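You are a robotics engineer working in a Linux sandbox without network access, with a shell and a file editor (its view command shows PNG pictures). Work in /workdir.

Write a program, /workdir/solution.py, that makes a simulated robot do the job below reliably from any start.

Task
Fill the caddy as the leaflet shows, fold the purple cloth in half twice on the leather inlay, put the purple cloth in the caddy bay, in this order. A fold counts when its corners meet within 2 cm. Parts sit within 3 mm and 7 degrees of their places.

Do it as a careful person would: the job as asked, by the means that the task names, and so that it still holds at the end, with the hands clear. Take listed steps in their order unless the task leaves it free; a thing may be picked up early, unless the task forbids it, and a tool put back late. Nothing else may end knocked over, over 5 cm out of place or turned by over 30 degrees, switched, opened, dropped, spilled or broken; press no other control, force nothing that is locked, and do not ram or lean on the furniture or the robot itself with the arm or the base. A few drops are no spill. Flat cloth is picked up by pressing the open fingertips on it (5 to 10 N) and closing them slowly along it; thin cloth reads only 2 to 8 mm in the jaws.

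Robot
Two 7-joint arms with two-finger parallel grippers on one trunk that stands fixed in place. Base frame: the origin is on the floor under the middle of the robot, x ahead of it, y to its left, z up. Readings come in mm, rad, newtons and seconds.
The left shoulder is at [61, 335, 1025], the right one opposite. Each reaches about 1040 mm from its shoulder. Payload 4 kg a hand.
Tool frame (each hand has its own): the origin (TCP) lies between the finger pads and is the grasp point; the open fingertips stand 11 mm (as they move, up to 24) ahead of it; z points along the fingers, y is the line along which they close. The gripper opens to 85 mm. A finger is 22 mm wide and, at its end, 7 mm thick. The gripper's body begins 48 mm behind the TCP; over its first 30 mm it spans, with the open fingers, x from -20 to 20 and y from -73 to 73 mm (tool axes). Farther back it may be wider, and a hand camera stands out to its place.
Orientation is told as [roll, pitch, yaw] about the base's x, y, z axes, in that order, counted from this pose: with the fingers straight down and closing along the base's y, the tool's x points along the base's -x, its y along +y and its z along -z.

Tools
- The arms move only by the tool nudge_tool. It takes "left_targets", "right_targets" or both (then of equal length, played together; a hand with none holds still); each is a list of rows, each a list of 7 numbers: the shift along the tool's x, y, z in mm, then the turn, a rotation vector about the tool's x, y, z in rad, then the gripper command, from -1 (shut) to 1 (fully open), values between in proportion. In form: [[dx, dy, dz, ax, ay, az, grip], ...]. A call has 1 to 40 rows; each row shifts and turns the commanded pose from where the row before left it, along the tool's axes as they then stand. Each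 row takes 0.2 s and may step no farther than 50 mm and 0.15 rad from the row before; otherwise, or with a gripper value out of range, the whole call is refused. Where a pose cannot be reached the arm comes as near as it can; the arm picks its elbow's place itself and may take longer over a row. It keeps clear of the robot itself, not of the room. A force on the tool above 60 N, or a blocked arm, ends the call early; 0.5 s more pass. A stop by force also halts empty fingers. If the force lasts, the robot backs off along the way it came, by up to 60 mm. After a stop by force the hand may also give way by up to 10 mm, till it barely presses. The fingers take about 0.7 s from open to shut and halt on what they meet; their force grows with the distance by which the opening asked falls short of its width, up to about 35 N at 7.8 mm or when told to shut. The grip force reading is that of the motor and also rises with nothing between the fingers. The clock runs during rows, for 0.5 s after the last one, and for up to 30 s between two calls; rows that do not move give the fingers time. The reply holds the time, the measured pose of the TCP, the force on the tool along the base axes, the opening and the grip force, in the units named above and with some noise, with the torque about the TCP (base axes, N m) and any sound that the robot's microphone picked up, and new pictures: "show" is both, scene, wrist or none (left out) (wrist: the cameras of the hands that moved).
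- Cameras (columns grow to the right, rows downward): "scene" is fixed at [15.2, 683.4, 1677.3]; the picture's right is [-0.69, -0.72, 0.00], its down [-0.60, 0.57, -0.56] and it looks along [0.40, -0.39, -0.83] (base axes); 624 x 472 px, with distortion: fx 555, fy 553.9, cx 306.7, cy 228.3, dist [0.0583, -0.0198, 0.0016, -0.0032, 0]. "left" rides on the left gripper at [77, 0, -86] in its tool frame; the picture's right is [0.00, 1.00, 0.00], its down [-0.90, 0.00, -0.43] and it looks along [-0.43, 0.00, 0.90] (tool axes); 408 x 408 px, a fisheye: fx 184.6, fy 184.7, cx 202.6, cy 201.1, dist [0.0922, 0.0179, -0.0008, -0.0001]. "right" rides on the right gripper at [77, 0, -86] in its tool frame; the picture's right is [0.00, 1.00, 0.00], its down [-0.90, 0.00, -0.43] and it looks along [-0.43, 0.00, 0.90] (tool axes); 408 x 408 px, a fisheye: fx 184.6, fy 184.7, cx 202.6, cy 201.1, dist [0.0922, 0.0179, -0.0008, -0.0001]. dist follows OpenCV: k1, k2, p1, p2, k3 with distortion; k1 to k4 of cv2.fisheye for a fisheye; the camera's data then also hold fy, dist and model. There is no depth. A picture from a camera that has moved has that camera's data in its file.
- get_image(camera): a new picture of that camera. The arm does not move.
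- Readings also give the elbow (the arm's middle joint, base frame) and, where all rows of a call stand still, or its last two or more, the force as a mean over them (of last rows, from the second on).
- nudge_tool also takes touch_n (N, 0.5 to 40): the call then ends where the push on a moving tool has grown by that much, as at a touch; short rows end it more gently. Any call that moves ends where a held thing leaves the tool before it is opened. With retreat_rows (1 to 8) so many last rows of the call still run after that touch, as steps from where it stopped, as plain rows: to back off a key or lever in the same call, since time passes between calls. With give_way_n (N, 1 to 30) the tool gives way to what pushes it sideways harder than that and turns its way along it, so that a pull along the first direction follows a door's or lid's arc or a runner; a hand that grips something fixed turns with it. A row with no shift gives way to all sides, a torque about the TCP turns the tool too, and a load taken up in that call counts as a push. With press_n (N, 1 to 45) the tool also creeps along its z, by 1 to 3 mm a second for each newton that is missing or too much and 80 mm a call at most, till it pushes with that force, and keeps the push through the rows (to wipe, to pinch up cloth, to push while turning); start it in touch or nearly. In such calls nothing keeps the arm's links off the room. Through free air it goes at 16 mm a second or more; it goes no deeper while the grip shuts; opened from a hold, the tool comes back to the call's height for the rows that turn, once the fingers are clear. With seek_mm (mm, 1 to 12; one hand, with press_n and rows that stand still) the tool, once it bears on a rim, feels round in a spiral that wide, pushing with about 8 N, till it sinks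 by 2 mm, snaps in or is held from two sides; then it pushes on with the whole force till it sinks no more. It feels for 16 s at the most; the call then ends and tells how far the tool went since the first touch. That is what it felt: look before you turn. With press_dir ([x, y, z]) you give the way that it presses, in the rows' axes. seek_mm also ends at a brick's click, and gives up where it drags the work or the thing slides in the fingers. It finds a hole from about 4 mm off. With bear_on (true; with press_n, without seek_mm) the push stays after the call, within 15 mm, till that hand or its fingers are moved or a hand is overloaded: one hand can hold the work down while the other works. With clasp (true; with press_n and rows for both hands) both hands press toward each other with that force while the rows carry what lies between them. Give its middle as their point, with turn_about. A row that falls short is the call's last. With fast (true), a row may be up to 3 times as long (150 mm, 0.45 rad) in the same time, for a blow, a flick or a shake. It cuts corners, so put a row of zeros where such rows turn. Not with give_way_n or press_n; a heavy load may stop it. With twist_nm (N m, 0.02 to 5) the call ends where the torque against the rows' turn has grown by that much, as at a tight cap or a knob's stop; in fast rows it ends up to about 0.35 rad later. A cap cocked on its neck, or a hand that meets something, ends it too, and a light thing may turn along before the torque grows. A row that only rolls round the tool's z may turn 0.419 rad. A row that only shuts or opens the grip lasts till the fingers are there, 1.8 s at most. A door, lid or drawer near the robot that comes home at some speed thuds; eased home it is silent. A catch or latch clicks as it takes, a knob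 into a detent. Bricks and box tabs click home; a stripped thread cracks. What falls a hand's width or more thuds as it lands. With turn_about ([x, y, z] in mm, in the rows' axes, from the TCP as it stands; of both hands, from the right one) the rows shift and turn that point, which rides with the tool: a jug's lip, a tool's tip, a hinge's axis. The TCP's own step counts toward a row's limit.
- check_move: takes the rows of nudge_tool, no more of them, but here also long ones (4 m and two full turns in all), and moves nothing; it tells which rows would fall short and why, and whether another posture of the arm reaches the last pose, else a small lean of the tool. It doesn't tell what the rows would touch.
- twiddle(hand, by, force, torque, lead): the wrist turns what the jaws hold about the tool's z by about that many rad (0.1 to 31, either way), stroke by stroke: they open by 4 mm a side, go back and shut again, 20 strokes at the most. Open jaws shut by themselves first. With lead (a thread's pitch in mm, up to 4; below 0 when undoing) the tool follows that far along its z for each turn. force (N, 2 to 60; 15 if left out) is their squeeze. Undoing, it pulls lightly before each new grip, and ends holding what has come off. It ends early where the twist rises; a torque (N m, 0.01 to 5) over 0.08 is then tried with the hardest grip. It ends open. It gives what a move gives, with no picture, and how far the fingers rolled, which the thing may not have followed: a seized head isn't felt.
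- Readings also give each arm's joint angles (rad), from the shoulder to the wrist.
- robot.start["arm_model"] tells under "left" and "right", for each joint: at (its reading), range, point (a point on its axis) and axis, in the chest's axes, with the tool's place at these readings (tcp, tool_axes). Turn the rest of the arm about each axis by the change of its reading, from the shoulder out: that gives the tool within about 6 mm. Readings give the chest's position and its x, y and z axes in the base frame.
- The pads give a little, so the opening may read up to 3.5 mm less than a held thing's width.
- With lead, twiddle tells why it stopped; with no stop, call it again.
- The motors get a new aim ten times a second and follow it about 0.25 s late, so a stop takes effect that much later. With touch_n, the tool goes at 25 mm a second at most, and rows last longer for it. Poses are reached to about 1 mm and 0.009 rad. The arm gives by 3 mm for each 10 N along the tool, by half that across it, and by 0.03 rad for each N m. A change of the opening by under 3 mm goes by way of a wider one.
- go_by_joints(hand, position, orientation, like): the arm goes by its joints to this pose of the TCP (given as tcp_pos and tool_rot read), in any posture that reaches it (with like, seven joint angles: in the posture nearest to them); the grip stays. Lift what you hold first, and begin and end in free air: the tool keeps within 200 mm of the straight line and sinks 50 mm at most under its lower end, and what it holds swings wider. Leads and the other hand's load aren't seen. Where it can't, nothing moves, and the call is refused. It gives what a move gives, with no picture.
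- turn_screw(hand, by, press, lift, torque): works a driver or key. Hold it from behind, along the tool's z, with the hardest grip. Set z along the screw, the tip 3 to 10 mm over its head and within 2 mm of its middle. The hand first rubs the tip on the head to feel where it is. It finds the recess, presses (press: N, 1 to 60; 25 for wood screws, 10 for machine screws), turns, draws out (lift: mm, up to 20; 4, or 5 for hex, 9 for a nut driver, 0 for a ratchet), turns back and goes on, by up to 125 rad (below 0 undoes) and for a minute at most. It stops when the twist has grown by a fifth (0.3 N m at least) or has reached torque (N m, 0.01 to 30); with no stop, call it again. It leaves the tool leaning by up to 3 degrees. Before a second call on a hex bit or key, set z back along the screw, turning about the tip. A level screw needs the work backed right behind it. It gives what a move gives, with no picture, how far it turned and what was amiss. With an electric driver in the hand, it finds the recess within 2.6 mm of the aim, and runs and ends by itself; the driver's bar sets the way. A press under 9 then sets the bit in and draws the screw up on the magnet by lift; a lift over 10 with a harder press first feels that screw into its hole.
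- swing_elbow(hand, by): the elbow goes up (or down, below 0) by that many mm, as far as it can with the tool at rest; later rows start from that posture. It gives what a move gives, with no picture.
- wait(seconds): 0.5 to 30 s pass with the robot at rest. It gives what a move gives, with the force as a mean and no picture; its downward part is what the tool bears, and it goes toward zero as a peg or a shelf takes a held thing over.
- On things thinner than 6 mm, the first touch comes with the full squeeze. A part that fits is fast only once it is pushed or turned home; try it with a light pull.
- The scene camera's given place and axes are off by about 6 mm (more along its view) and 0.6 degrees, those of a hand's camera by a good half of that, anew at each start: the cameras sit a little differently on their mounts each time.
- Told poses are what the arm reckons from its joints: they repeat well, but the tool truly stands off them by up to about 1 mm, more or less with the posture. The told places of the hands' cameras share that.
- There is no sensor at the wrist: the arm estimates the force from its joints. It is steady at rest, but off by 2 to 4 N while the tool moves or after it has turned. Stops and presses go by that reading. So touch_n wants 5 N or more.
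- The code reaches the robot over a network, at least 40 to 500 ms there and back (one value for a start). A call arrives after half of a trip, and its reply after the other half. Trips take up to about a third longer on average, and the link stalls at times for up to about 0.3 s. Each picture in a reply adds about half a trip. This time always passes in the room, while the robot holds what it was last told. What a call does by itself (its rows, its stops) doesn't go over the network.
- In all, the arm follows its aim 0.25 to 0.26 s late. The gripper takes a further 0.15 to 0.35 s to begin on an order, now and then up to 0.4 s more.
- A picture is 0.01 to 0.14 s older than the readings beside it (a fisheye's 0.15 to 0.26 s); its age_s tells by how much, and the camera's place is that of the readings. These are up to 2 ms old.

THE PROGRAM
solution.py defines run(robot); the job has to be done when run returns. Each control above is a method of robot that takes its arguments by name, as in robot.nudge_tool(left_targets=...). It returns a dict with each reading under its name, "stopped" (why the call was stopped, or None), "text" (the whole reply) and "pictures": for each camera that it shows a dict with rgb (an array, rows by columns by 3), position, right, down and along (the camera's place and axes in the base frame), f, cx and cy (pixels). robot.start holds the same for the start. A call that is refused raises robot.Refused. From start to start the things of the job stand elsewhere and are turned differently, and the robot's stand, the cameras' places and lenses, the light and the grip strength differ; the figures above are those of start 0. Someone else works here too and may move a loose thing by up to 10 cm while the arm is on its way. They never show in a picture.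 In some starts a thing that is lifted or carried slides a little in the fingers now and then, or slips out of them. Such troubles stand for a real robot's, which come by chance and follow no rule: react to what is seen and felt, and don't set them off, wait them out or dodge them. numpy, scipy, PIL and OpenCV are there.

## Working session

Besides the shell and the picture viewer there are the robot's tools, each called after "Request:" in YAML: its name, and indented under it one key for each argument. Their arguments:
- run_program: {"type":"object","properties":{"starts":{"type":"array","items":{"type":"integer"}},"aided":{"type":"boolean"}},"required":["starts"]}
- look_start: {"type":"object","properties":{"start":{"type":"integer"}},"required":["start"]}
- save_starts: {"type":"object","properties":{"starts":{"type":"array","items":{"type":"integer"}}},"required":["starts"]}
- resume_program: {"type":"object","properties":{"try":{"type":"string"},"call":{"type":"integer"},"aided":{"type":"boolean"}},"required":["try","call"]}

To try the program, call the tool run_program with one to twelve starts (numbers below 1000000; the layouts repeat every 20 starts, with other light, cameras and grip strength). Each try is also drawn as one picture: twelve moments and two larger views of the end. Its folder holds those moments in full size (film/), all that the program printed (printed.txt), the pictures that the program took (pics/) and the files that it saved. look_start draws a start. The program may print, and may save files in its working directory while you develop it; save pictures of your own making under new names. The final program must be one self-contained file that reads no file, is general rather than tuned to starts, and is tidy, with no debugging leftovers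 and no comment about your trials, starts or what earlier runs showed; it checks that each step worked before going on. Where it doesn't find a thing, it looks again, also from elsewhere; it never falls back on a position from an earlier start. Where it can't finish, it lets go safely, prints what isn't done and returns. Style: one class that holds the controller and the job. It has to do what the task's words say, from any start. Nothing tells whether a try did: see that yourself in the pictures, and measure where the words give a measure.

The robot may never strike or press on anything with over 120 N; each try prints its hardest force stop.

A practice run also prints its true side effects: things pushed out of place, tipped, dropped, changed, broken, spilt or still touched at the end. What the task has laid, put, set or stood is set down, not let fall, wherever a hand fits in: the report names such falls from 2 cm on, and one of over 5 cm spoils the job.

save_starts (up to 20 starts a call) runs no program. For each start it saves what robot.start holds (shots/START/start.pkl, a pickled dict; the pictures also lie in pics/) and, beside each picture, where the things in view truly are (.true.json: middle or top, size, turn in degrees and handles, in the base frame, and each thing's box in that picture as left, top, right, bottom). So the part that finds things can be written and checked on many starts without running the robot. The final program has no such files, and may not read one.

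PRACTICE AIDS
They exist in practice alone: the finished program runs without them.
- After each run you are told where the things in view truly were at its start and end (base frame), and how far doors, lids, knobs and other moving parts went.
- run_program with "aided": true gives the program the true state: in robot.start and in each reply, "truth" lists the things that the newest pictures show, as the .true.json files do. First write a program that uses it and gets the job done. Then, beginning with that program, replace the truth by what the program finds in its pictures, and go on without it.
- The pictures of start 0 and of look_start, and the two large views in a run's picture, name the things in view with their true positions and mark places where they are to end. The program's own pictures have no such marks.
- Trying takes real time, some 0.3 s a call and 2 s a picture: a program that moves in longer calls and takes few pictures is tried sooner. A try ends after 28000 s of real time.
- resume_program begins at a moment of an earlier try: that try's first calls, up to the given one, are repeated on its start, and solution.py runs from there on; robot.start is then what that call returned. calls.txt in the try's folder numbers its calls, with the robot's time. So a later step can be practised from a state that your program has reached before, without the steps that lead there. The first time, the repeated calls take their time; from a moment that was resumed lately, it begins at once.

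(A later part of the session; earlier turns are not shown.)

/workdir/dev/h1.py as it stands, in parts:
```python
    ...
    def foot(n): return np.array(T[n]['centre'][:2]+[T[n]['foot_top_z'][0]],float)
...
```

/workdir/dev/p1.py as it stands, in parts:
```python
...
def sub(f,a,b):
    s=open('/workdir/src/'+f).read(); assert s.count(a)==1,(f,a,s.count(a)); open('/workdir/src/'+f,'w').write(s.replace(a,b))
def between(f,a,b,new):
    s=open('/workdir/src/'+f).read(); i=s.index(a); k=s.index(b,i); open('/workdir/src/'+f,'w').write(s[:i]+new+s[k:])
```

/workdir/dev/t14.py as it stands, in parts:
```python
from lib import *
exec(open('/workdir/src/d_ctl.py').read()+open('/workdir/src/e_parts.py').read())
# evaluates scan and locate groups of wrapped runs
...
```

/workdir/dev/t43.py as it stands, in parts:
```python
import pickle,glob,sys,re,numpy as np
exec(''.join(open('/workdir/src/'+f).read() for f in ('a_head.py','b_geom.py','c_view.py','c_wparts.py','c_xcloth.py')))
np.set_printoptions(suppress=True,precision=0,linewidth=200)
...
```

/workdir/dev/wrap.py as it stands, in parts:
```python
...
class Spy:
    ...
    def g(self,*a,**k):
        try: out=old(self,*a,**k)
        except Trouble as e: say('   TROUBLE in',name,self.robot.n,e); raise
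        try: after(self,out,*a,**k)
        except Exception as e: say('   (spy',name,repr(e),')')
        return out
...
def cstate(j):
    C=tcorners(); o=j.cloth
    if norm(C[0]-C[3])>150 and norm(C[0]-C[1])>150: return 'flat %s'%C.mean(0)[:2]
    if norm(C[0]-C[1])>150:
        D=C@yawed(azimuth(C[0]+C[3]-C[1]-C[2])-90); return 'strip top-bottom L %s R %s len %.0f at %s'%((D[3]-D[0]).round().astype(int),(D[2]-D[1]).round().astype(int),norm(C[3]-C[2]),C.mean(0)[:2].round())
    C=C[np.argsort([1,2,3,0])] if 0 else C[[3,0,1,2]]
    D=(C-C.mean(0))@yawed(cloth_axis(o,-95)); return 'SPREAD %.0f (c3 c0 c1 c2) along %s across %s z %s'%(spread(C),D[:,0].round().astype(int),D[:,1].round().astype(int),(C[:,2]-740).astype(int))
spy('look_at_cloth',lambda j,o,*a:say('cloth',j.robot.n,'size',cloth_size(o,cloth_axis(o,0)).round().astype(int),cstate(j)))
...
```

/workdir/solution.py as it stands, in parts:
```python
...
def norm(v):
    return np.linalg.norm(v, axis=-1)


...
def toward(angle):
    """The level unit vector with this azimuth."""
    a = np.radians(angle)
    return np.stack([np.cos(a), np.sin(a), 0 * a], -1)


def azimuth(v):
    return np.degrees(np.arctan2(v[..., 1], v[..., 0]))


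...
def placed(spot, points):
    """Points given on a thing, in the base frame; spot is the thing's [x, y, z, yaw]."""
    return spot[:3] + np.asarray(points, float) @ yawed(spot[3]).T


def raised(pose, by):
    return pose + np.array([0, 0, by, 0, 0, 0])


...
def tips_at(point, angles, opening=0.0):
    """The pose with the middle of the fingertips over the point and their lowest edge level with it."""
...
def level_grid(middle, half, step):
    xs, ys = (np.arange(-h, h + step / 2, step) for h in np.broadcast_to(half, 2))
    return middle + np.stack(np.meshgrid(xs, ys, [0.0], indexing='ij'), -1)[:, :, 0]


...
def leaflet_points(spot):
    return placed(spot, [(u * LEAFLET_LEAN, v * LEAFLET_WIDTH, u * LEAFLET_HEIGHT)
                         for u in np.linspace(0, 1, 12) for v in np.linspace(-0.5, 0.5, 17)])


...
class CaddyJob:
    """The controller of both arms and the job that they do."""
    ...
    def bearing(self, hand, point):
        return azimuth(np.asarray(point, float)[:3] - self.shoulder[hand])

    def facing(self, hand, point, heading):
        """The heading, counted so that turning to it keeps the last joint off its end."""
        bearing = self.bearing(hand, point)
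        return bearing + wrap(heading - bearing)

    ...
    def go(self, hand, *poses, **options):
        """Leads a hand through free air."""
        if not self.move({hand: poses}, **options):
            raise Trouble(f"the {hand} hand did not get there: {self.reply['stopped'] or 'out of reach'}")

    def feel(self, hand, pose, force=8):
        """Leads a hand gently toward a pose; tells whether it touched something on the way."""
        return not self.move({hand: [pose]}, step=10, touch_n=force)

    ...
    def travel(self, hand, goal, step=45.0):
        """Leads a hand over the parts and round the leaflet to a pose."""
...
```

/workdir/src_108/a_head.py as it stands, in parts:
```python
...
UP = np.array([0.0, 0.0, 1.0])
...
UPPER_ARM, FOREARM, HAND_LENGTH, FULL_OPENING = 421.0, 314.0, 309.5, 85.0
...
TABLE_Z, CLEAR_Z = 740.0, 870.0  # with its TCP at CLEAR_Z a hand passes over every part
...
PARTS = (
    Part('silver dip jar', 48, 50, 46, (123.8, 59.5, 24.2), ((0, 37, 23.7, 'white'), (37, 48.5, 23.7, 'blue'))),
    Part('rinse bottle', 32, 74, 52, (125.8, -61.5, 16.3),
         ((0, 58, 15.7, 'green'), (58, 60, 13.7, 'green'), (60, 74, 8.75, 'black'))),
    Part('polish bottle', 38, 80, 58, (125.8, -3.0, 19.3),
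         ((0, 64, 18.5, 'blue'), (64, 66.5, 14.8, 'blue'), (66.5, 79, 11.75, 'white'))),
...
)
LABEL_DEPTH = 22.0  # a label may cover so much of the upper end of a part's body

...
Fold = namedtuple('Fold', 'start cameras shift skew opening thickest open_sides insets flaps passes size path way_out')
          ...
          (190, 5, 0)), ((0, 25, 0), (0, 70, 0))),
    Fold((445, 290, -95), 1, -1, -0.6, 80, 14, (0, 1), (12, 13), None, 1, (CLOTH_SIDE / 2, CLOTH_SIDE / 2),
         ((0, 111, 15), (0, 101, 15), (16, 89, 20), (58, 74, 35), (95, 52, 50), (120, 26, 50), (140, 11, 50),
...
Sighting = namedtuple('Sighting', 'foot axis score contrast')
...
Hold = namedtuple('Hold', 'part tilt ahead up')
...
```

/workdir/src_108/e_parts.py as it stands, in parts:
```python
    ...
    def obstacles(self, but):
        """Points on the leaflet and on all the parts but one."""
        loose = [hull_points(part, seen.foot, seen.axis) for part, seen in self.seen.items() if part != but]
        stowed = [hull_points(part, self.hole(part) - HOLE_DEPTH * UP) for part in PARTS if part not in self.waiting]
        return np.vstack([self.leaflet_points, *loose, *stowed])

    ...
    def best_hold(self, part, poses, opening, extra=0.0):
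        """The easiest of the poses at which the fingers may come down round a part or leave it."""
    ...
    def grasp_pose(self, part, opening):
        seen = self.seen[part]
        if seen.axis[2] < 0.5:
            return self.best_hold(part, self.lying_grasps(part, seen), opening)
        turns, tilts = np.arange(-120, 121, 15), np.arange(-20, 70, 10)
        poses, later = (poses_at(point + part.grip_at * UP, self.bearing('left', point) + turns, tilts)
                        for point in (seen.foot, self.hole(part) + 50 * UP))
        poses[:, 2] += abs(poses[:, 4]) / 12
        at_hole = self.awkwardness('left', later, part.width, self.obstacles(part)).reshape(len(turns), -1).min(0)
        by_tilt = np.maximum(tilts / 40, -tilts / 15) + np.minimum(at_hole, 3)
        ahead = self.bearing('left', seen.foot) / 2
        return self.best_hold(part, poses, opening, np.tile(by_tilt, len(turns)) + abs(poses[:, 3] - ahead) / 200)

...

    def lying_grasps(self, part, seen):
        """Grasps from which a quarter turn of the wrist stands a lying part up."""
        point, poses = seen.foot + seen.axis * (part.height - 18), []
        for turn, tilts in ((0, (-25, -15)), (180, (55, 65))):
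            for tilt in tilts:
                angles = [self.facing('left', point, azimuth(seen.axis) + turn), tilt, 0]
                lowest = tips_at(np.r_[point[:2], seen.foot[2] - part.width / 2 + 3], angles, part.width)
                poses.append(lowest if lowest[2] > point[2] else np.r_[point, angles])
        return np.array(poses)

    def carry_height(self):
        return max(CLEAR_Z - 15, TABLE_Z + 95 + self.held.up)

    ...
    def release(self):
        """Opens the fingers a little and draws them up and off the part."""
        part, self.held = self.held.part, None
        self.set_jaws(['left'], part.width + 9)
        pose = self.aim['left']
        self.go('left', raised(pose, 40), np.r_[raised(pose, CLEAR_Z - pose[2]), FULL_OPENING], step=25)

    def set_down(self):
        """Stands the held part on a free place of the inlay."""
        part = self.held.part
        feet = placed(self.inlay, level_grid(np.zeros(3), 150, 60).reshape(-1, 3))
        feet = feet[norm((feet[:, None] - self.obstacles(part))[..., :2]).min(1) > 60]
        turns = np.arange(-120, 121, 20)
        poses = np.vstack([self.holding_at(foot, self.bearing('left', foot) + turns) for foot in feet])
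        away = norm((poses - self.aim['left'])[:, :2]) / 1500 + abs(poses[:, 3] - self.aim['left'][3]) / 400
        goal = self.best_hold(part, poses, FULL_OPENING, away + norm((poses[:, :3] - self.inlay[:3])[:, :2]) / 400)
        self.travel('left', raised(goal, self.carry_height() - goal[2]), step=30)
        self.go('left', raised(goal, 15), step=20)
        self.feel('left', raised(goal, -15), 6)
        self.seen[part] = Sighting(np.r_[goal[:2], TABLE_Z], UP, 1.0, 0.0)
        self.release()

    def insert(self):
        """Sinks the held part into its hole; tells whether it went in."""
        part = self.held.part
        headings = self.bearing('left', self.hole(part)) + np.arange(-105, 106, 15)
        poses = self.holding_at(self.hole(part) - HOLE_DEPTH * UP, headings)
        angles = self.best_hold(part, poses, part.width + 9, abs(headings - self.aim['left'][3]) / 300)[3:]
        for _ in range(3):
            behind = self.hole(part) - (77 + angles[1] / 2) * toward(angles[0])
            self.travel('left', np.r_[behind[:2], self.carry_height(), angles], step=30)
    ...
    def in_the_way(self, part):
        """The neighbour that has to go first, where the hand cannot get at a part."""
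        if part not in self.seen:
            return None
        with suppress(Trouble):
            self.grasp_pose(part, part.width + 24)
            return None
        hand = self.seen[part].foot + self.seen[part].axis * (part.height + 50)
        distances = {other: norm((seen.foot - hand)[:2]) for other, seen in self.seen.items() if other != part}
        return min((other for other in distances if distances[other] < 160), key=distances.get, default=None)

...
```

View /workdir/v/a.png

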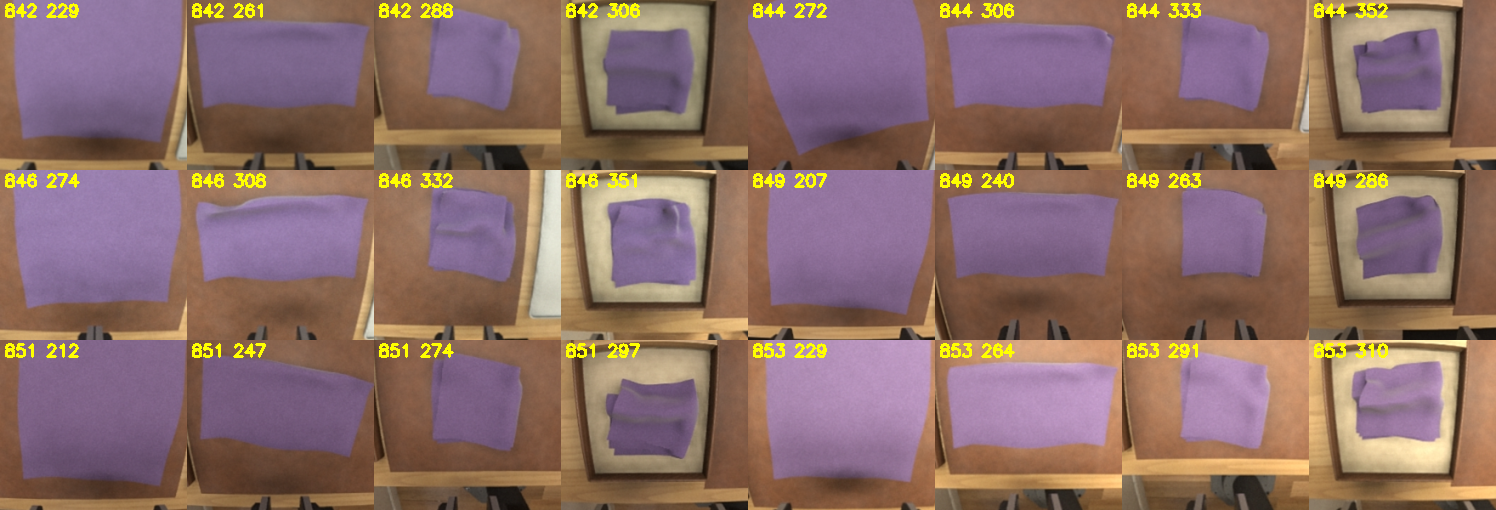

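View /workdir/runs/108_start847/film.png

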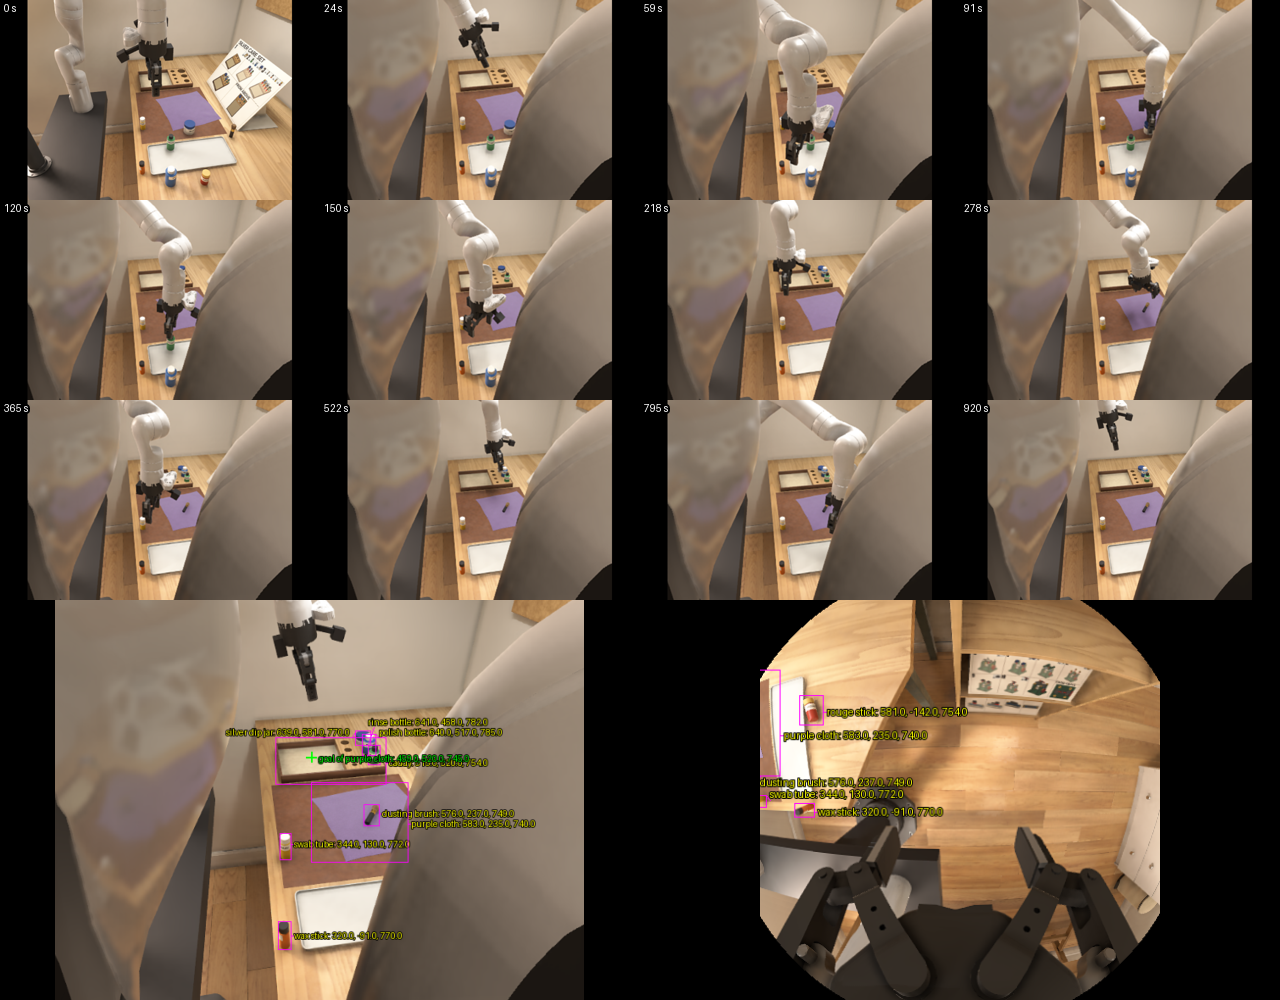

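```bash
cd /workdir; for f in runs/09[89]_*/notes.txt runs/10[0-4]_*/notes.txt; do if grep -q -E "cpin|cdown|c0 " $f; then echo "$(echo $f | cut -c6-17) $(grep -E 'VARIANT' $f | cut -c9-30)"; grep -E "SPREAD|cpin|cdown" $f | sed -e 's/size \[[^]]*\]//' -e 's/(c3 c0 c1 c2)//' -e 's/  */ /g' | cut -c1-110 | tail -4; fi; done | tail -170
```

```text
 cdown 232 w 4.0 al [-64 -71 -63 -64] ac [ 2 -4 -1 4] z [21 25 8 12]
cloth 236 SPREAD 15 along [-1 -2 4 0] across [ 2 -7 -1 7] z [ 7 10 8 6]
cloth 248 SPREAD 16 along [-1 -1 3 0] across [ 1 -9 0 7] z [1 1 1 1]
cloth 261 SPREAD 30 along [-2 2 0 -1] across [ 2 -20 10 8] z [1 1 3 3]
101_start728 3 (-15,'S'),[(0,0,66,9
cloth 228 SPREAD 24 along [-2 -3 6 0] across [ -2 -10 -3 14] z [1 3 1 2]
 cdown 241 w 3.6 al [-56 -69 70 -56] ac [ 12 8 -60 7] z [16 14 -5 11]
 cdown 257 w 4.8 al [-58 -81 47 -61] ac [ 47 45 -42 35] z [-10 -10 -10 -11]
101_start729 1 (0,'S'),[(-15,0,80,9
 cdown 237 w 3.2 al [-70 -75 -75 -81] ac [14 15 14 19] z [16 15 -8 17]
cloth 241 SPREAD 28 along [-1 3 7 -8] across [ 13 -3 -14 5] z [9 6 6 7]
cloth 255 SPREAD 28 along [-1 0 8 -7] across [ 12 -1 -14 4] z [14 7 8 2]
cloth 265 SPREAD 54 along [-3 -5 14 -7] across [ 21 -6 -31 17] z [4 1 3 1]
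101_start730 1 (0,'S'),[(-15,0,80,9
cloth 227 SPREAD 20 along [-2 -2 3 1] across [ -2 -10 3 9] z [1 2 1 1]
 cdown 237 w 3.5 al [-62 -78 -69 -61] ac [24 17 12 16] z [23 22 -5 25]
cloth 241 SPREAD 22 along [-2 -1 3 0] across [ 7 -11 -1 5] z [ 6 19 5 6]
cloth 255 SPREAD 48 along [-3 -2 -2 7] across [ -7 -18 30 -4] z [1 1 1 1]
101_start735 2 (15,'T'),[(0,0,80,9,
cloth 279 SPREAD 13 along [-5 -3 6 2] across [ 2 -7 0 5] z [2 4 1 1]
 cdown 292 w 3.1 al [-69 -83 30 -81] ac [ 36 29 -59 19] z [-7 -4 13 1]
102_start727 3 [(10,12,16),(38,0,9)
cloth 233 SPREAD 21 along [ 1 1 6 -9] across [ 7 -10 -6 8] z [3 4 1 2]
cloth 248 SPREAD 20 along [-5 -1 12 -5] across [ 6 -6 -4 3] z [2 4 1 1]
cloth 262 SPREAD 18 along [-5 -2 12 -6] across [ 2 -6 1 2] z [2 3 1 1]
cloth 276 SPREAD 27 along [-8 14 3 -9] across [-2 -9 6 4] z [1 6 1 1]
102_start731 10 [(38,12,9),(10,12,1
cloth 238 SPREAD 21 along [-8 2 9 -2] across [ 6 -5 -7 6] z [2 5 1 2]
cloth 249 SPREAD 17 along [-7 6 6 -5] across [ 1 -4 -6 8] z [1 4 1 1]
cloth 266 SPREAD 28 along [-11 10 12 -10] across [ -3 -11 14 0] z [4 5 0 3]
cloth 284 SPREAD 32 along [-12 8 13 -8] across [-4 -7 16 -5] z [1 5 0 1]
102_start732 11 [(38,12,16),(25,0,9
cloth 227 SPREAD 15 along [-1 -2 4 -1] across [ 0 -8 0 7] z [2 4 1 2]
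cloth 247 SPREAD 23 along [-5 1 5 -1] across [-1 -9 14 -4] z [1 3 1 1]
cloth 260 SPREAD 45 along [-7 2 8 -4] across [ -7 -14 30 -9] z [1 3 1 1]
102_start733 2 [(10,12,9),(25,12,16
cloth 234 SPREAD 12 along [-4 -3 7 0] across [-1 -5 1 5] z [2 4 1 2]
cloth 246 SPREAD 15 along [-3 -1 4 0] across [-2 -8 6 5] z [2 4 1 1]
cloth 259 SPREAD 10 along [-3 -1 4 0] across [-4 -1 4 1] z [2 4 1 2]
cloth 279 SPREAD 11 along [-5 -1 4 2] across [-2 -3 5 0] z [2 4 1 2]
102_start734 0 [(10,0,9),(25,0,16),
cloth 237 SPREAD 6 along [-2 -1 3 -1] across [ 2 -1 -1 1] z [2 4 1 1]
cloth 248 SPREAD 27 along [-4 8 -2 -1] across [ 3 -16 10 3] z [2 2 1 1]
cloth 264 SPREAD 18 along [-4 5 0 -1] across [ 0 -9 7 2] z [3 5 1 2]
cloth 278 SPREAD 19 along [-5 9 -2 -2] across [ 2 -9 6 1] z [2 2 1 2]
102_start736 7 [(25,12,16),(10,0,9)
cloth 278 SPREAD 24 along [-6 -5 10 0] across [ -1 -11 -1 13] z [1 1 1 1]
cloth 296 SPREAD 22 along [-5 -1 8 -2] across [ -3 -10 1 12] z [1 3 1 2]
cloth 313 SPREAD 20 along [-3 -6 8 1] across [-2 -8 6 4] z [2 5 1 2]
cloth 329 SPREAD 27 along [-5 -9 12 2] across [-2 -8 8 2] z [3 5 0 2]
102_start737 8 [(38,0,9),(10,0,16),
cloth 240 SPREAD 12 along [-5 3 4 -2] across [ 4 -5 4 -3] z [2 4 1 2]
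cloth 258 SPREAD 11 along [-5 3 4 -2] across [ 0 5 0 -5] z [2 5 1 2]
cloth 274 SPREAD 22 along [-8 13 0 -6] across [ 1 -5 4 -1] z [2 3 1 2]
cloth 295 SPREAD 13 along [-7 6 3 -3] across [-1 -1 4 -2] z [2 4 1 2]
102_start738 9 [(38,0,16),(10,12,9)
cloth 234 SPREAD 26 along [-8 13 -3 -2] across [ 2 -14 7 4] z [1 3 1 1]
cloth 245 SPREAD 9 along [-5 3 1 2] across [-2 1 2 -1] z [2 5 1 1]
cloth 260 SPREAD 11 along [-5 4 1 0] across [-3 -3 6 1] z [2 4 1 2]
cloth 276 SPREAD 10 along [-5 4 0 0] across [-4 0 5 0] z [2 5 1 2]
102_start739 4 [(25,0,9),(38,0,16),
cloth 223 SPREAD 47 along [ 7 5 2 -14] across [ -8 -19 2 24] z [1 1 1 1]
102_start741 5 [(25,0,16),(38,12,9)
cloth 225 SPREAD 41 along [ 6 3 5 -15] across [ -6 -15 -1 22] z [1 1 1 1]
cloth 243 SPREAD 43 along [ 7 1 9 -17] across [-9 -7 -9 25] z [1 3 1 1]
102_start746 6 [(25,12,9),(38,12,16
cloth 270 SPREAD 25 along [ -3 -11 15 -1] across [-11 7 7 -3] z [1 5 1 4]
cloth 282 SPREAD 29 along [-6 -7 18 -5] across [-5 7 -8 6] z [1 3 1 1]
cloth 300 SPREAD 19 along [-3 -5 12 -4] across [-8 2 3 2] z [1 3 1 1]
cloth 321 SPREAD 45 along [-8 -3 11 0] across [ -8 -14 29 -6] z [1 2 0 1]
102_start748 1 [(10,0,16),(25,12,9)
cloth 249 SPREAD 31 along [ 1 -2 7 -6] across [ -7 -14 5 16] z [1 3 1 1]
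cloth 265 SPREAD 27 along [ 0 -2 7 -5] across [ -6 -14 7 13] z [1 1 1 1]
cloth 283 SPREAD 27 along [-5 3 9 -6] across [ 2 -15 4 10] z [1 4 1 1]
cloth 294 SPREAD 27 along [-6 5 7 -6] across [ -1 -17 10 8] z [1 4 1 1]
103_start638 
cloth 253 SPREAD 20 along [-2 -1 5 -2] across [-2 -9 0 11] z [1 3 1 2]
 cpin 261 w 6.5 al -67 -56 -62 -71 ac -60 -65 -56 -47 z 1 5 -1 -1
 cdown 266 w 3.7 al -68 -68 -56 -66 ac -58 -56 -59 -51 z -9 -6 -9 -8
cloth 270 SPREAD 14 along [-4 -2 7 -1] across [-2 -6 -1 8] z [6 9 6 6]
103_start701 
cloth 229 SPREAD 16 along [-1 -1 3 -1] across [-2 -8 2 8] z [1 3 1 1]
 cpin 238 w 4.5 al -64 -67 -63 -66 ac -58 -51 -54 -53 z -1 7 -2 -1
 cdown 243 w 3.9 al -69 -73 -57 -66 ac -53 -42 -55 -51 z -9 -3 -10 -10
cloth 247 SPREAD 13 along [-4 -4 7 0] across [ 1 -6 -1 6] z [7 9 6 7]
103_start706 
cloth 264 SPREAD 14 along [-4 -3 9 -3] across [ 0 -5 -2 7] z [2 4 1 1]
 cpin 275 w 3.1 al -66 -64 -56 -66 ac -60 -58 -58 -54 z -6 -2 -7 -6
 cdown 280 w 3.1 al -67 -71 -57 -67 ac -60 -51 -58 -52 z -9 -4 -10 -8
cloth 284 SPREAD 14 along [-3 -5 8 0] across [-5 1 -1 5] z [7 9 6 7]
103_start708 
cloth 234 SPREAD 14 along [-2 0 4 -1] across [ 1 -8 0 6] z [2 4 1 1]
 cpin 244 w 3.5 al -71 -60 -67 -70 ac -54 -63 -55 -52 z 1 6 -1 1
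 cdown 249 w 3.5 al -72 -69 -66 -71 ac -54 -54 -52 -47 z -9 -5 -9 -7
cloth 253 SPREAD 9 along [-2 -1 4 -1] across [-2 -2 -1 6] z [7 9 6 6]
103_start710 
cloth 240 SPREAD 20 along [ 0 -2 4 -2] across [ -5 -11 6 9] z [1 3 1 1]
 cpin 250 w 3.6 al -66 -58 -64 -70 ac -58 -65 -46 -47 z -1 5 -1 0
 cdown 255 w 3.6 al -72 -68 -63 -72 ac -49 -54 -42 -40 z -9 -6 -9 -8
cloth 259 SPREAD 19 along [-3 -3 7 -2] across [ -3 -11 5 8] z [6 7 6 6]
103_start725 
cloth 271 SPREAD 14 along [-3 -1 6 -2] across [ 1 -7 -2 7] z [2 4 1 2]
 cpin 285 w 3.5 al -68 -62 -60 -67 ac -61 -61 -60 -55 z -5 -1 -6 -5
 cdown 290 w 3.5 al -63 -67 -52 -62 ac -64 -55 -64 -57 z -9 -5 -10 -9
cloth 296 SPREAD 14 along [-3 -5 8 0] across [-3 2 -3 4] z [ 7 10 6 7]
103_start739 
cloth 264 SPREAD 15 along [-5 -3 8 0] across [ 3 -8 -1 6] z [2 4 1 1]
 cpin 271 w 3.6 al -75 -67 -64 -71 ac -51 -59 -54 -49 z 0 8 -1 0
 cdown 276 w 3.6 al -75 -79 -63 -71 ac -49 -42 -51 -44 z -10 -5 -10 -9
cloth 280 SPREAD 13 along [-3 -5 8 1] across [-1 -1 -3 5] z [7 9 6 6]
103_start741 
cloth 239 SPREAD 25 along [-4 -3 7 0] across [ 12 4 -10 -6] z [2 4 1 2]
 cpin 253 w 3.3 al -71 -68 -64 -69 ac -52 -55 -68 -70 z -4 -1 -6 -5
 cdown 258 w 3.3 al -72 -72 -63 -67 ac -51 -48 -68 -72 z -9 -6 -10 -9
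cloth 264 SPREAD 29 along [-2 -5 6 1] across [ 9 15 -10 -13] z [6 8 6 7]
103_start905 
cloth 236 SPREAD 15 along [-2 -3 6 0] across [ 7 0 -6 -2] z [2 4 1 2]
 cpin 243 w 3.8 al -71 -70 -66 -70 ac -33 -43 -52 -49 z 9 6 -2 2
 cdown 248 w 3.8 al -73 -75 -73 -76 ac -29 -36 -37 -35 z 13 5 -9 -8
cloth 252 SPREAD 20 along [-3 -1 3 2] across [13 -3 -4 -6] z [ 8 11 6 7]
103_start919 
cloth 235 SPREAD 16 along [-2 -2 5 -1] across [ 1 -8 0 8] z [2 4 1 2]
 cpin 247 w 4.4 al -68 -64 -62 -67 ac -58 -61 -59 -54 z -4 -1 -6 -5
 cdown 252 w 4.0 al -71 -74 -60 -68 ac -54 -48 -60 -50 z -7 -2 -9 -8
cloth 256 SPREAD 16 along [-4 -4 7 1] across [-1 4 -6 3] z [ 7 10 6 7]
103_start921 
cloth 229 SPREAD 21 along [-3 -3 6 0] across [11 2 -8 -6] z [2 4 1 2]
 cpin 236 w 5.2 al -72 -70 -69 -74 ac -37 -42 -65 -64 z 12 14 -1 1
 cdown 241 w 4.8 al -77 -71 -60 -69 ac -28 -37 -73 -67 z 8 7 -11 -10
cloth 245 SPREAD 45 along [-9 -5 12 2] across [ 21 13 -19 -15] z [7 8 6 7]
104_start741 1 2,
cloth 119 SPREAD 19 along [-1 -2 6 -3] across [-5 -9 4 10] z [1 2 1 1]
 cpin 129 w 4.0 ac -69 -68 -56 -52 z -1 3 -1 0
cloth 136 SPREAD 12 along [-2 -3 7 -2] across [-5 -3 3 5] z [7 9 6 6]
104_start902 0 1,
cloth 135 SPREAD 14 along [-2 -2 5 -1] across [ 3 -8 -1 6] z [3 4 1 2]
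 cpin 152 w 3.2 ac -63 -62 -63 -62 z -6 -3 -7 -7
cloth 159 SPREAD 16 along [-6 -3 9 0] across [ 1 0 -6 6] z [7 9 6 7]
104_start905 1 2,
cloth 265 SPREAD 51 along [-23 -10 27 7] across [ 5 -10 15 -10] z [1 3 0 1]
 cpin 276 w 3.8 ac -49 -64 -17 -55 z -6 -4 -6 -6
cloth 283 SPREAD 51 along [-22 -6 23 5] across [ -1 -18 24 -5] z [6 7 6 6]
104_start909 0 1,
cloth 137 SPREAD 24 along [-2 -1 6 -3] across [ -3 -13 5 11] z [1 2 1 2]
 cpin 152 w 3.5 ac -47 -56 -37 -33 z -5 9 -5 -2
cloth 159 SPREAD 25 along [-5 2 6 -2] across [ 2 -16 5 9] z [6 6 6 6]
104_start914 0 1,
cloth 336 SPREAD 26 along [-5 -5 16 -6] across [ 3 0 -8 6] z [1 3 1 1]
 cpin 346 w 4.1 ac -44 -59 -56 -40 z 1 5 -1 2
cloth 355 SPREAD 28 along [-6 0 14 -7] across [ 0 -7 -5 13] z [6 8 6 6]
104_start921 0 1,
cloth 117 SPREAD 17 along [-5 -3 8 0] across [ 2 -9 1 7] z [2 3 1 1]
 cpin 131 w 3.2 ac -63 -62 -59 -60 z -3 2 -5 -5
cloth 138 SPREAD 14 along [-4 -6 7 4] across [ 1 -4 1 2] z [6 9 6 6]
104_start922 1 2,
cloth 141 SPREAD 20 along [-2 -2 4 0] across [ -3 -11 5 9] z [1 3 1 1]
 cpin 151 w 3.7 ac -62 -67 -55 -54 z 0 5 -1 1
cloth 160 SPREAD 9 along [-3 -1 4 0] across [-3 -3 1 5] z [7 9 6 7]
104_start929 0 1,
cloth 134 SPREAD 19 along [-1 0 3 -1] across [ -1 -10 1 9] z [1 3 1 2]
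 cpin 141 w 3.7 ac -56 -62 -56 -49 z 0 5 -2 -1
cloth 148 SPREAD 16 along [-1 1 2 -2] across [-2 -8 2 7] z [6 8 6 6]
104_start934 1 2,
cloth 145 SPREAD 21 along [-3 -2 7 -1] across [ -1 -11 1 10] z [1 3 1 1]
 cpin 153 w 3.5 ac -62 -64 -55 -48 z 0 6 -1 0
cloth 160 SPREAD 16 along [-4 -5 7 2] across [-2 -7 3 6] z [6 8 6 6]
104_start941 0 1,
cloth 117 SPREAD 20 along [-5 -1 5 1] across [ -1 -11 2 9] z [1 3 1 1]
 cpin 127 w 3.9 ac -43 -65 -35 -35 z 0 -2 -2 1
cloth 134 SPREAD 23 along [-4 2 1 2] across [ 1 -15 8 6] z [6 9 6 6]
```

```bash
cd /workdir; python3 - <<'E'
exec(open('/workdir/dev/p1.py').read())
sub('a_head.py','Fold((445, 290, -95), 1, -1, -0.6,','Fold((445, 290, -95), 1, -2, -0.6,')
sub('e_parts.py','''            return self.best_hold(part, self.lying_grasps(part, seen), opening)
''','''            with suppress(Trouble):
                return self.best_hold(part, self.lying_grasps(part, seen, RAISING_GRASPS), opening)
            return self.best_hold(part, self.lying_grasps(part, seen, FETCHING_GRASPS), opening)
''')
between('e_parts.py','    def lying_grasps(self, part, seen):','    def carry_height(self):','''    def lying_grasps(self, part, seen, grasps):
        point, poses = seen.foot + seen.axis * (part.height - 18), []
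        for turn, tilt in grasps:
            angles = [self.facing('left', point, azimuth(seen.axis) + turn), tilt, 0]
            lowest = tips_at(np.r_[point[:2], seen.foot[2] - part.width / 2 + 3], angles, part.width)
            poses.append(lowest if lowest[2] > point[2] else np.r_[point, angles])
        return np.array(poses)

''')
between('e_parts.py','    def set_down(self):','    def insert(self):','''    def lying_at(self, foot, headings):
        """The poses that hold the part as it lay, with its foot at a point and its top toward the headings."""
        part, turn = self.held.part, 90 * np.sign(self.held.tilt)
        sightings = [Sighting(foot + part.width / 2 * UP, toward(heading), 1.0, 0.0) for heading in headings]
        return np.vstack([self.lying_grasps(part, seen, [(90 - turn, self.held.tilt - turn)]) for seen in sightings])

    def set_down(self):
        """Stands the held part on a free place of the inlay, or lays it there if the wrist cannot stand it up."""
        part, upright = self.held.part, abs(self.held.tilt) < 85
        feet = placed(self.inlay, level_grid(np.zeros(3), 150, 60).reshape(-1, 3))
        feet = feet[norm((feet[:, None] - self.obstacles(part))[..., :2]).min(1) > 60]
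        holding, turns = (self.holding_at, np.arange(-120, 121, 20)) if upright else (self.lying_at, FETCHED_TURNS)
        poses = np.vstack([holding(foot, self.bearing('left', foot) + turns) for foot in feet])
        away = norm((poses - self.aim['left'])[:, :2]) / 1500 + abs(poses[:, 3] - self.aim['left'][3]) / 400
        goal = self.best_hold(part, poses, FULL_OPENING, away + norm((poses[:, :3] - self.inlay[:3])[:, :2]) / 400)
        self.travel('left', raised(goal, self.carry_height() - goal[2]), step=30)
        self.go('left', raised(goal, 15), step=20)
        self.feel('left', raised(goal, -15), 6)
        self.seen[part] = Sighting(np.r_[goal[:2], TABLE_Z], UP, 1.0, 0.0)
        if not upright:
            self.seen.clear()
        self.release()

''')
sub('a_head.py','''LABEL_DEPTH = 22.0''','''# Grasps of a lying part, as (turn from its axis, tilt). From the first kind a quarter turn of the wrist stands it up.
# The second kind reaches farther, and only fetches it to the inlay, where it is laid across the arm's bearing.
RAISING_GRASPS, FETCHING_GRASPS = ((0, -25), (0, -15), (180, 55), (180, 65)), ((0, 5), (0, 20), (0, 35), (180, 0))
FETCHED_TURNS = np.array([-70, -50, 50, 70])
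LABEL_DEPTH = 22.0''')
E
sed -i 's/        sightings = \[Sighting(foot + part.width/        ways = [Sighting(foot + part.width/; s/self.held.tilt - turn)\]) for seen in sightings\])/self.held.tilt - turn)]) for seen in ways])/' src/e_parts.py
./mk.sh; awk 'length>120' solution.py; python3 - <<'E'
import numpy as np
exec(open('/workdir/solution.py').read())
np.set_printoptions(suppress=True,precision=0,linewidth=200)
j=CaddyJob.__new__(CaddyJob); j.shoulder={'left':np.array([61,335,1025.]),'right':np.array([61,-335,1025.])}
j.inlay=np.array([520,230,740,0.]); j.caddy=np.array([571,520,767.5,0.]); j.leaflet=np.array([780,200,740,0.]); j.leaflet_points=leaflet_points(j.leaflet)
j.waiting=list(PARTS[3:]); p=PARTS[3]
log=[]
j.travel=lambda h,g,**k:None; j.go=lambda *a,**k:None; j.feel=lambda h,g,f:log.append(g); j.release=lambda:None
for az in range(0,360,30):
    ax=toward(az); s=Sighting(np.array([581,-142,753.5])-29*ax,ax,1.,0.); j.seen={p:s}
    try: g=j.grasp_pose(p,51)
    except Trouble as e: print(az,e); continue
    turn=90*np.sign(ax@toward(g[3])); off=g[:3]-s.foot
    j.held=Hold(p,g[4]+turn,off@(-np.sign(turn)*UP),off@ax); j.aim={'left':raised(g,100)}
    j.set_down(); o=raised(log[-1],15); txt=''
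    if abs(j.held.tilt)>85:
        a2=toward(o[3])*np.sign(turn); j.seen={p:Sighting(np.r_[o[:2]-40*a2[:2],753.5],a2,1.,0.)}; txt='then %s'%j.grasp_pose(p,51)
    print(az,g,j.held.tilt,o,txt)
E
```

```text
0 [ 584. -142.  769.    0.   20.    0.] 110.0 [568. 226. 769.  55.  20.   0.] then [574. 234. 769.  55. -25.   0.]
30 [ 579. -143.  768.   30.   35.    0.] 125.0 [633. 153. 768.  30.  35.   0.] then [638. 156. 768.  30. -15.   0.]
60 [ 592. -124.  769.   60.  -25.    0.] 65.0 [662.  67. 790.  57.  65.   0.] 
90 [ 581. -121.  769.   90.  -25.    0.] 65.0 [662.  67. 790.  57.  65.   0.] 
120 [ 576. -132.  767.  -60.    0.    0.] -90.0 [ 514.  232.  767. -127.    0.    0.] then [520. 240. 769.  53. -25.   0.]
150 [ 571. -136.  767.  -30.    0.    0.] -90.0 [ 514.  232.  767. -127.    0.    0.] then [520. 240. 769.  53. -25.   0.]
180 [ 560. -142.  769. -180.  -25.    0.] 65.0 [ 673.   95.  790. -103.   65.    0.] 
210 [ 555. -157.  765.   30.   55.    0.] -35.0 [500. 204. 799.  23. -35.   0.] 
240 [ 582. -140.  768. -120.   35.    0.] 125.0 [619. 115. 768. -70.  35.   0.] then [621. 110. 768. -70. -15.   0.]
270 [ 581. -145.  769.  -90.   20.    0.] 110.0 [556. 229. 769. -79.  20.   0.] then [558. 219. 769. -79. -25.   0.]
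300 [ 582. -145.  769.  -60.   20.    0.] 110.0 [556. 229. 769. -79.  20.   0.] then [558. 219. 769. -79. -25.   0.]
330 [ 584. -143.  769.  -30.   20.    0.] 110.0 [556. 229. 769. -79.  20.   0.] then [558. 219. 769. -79. -25.   0.]
```

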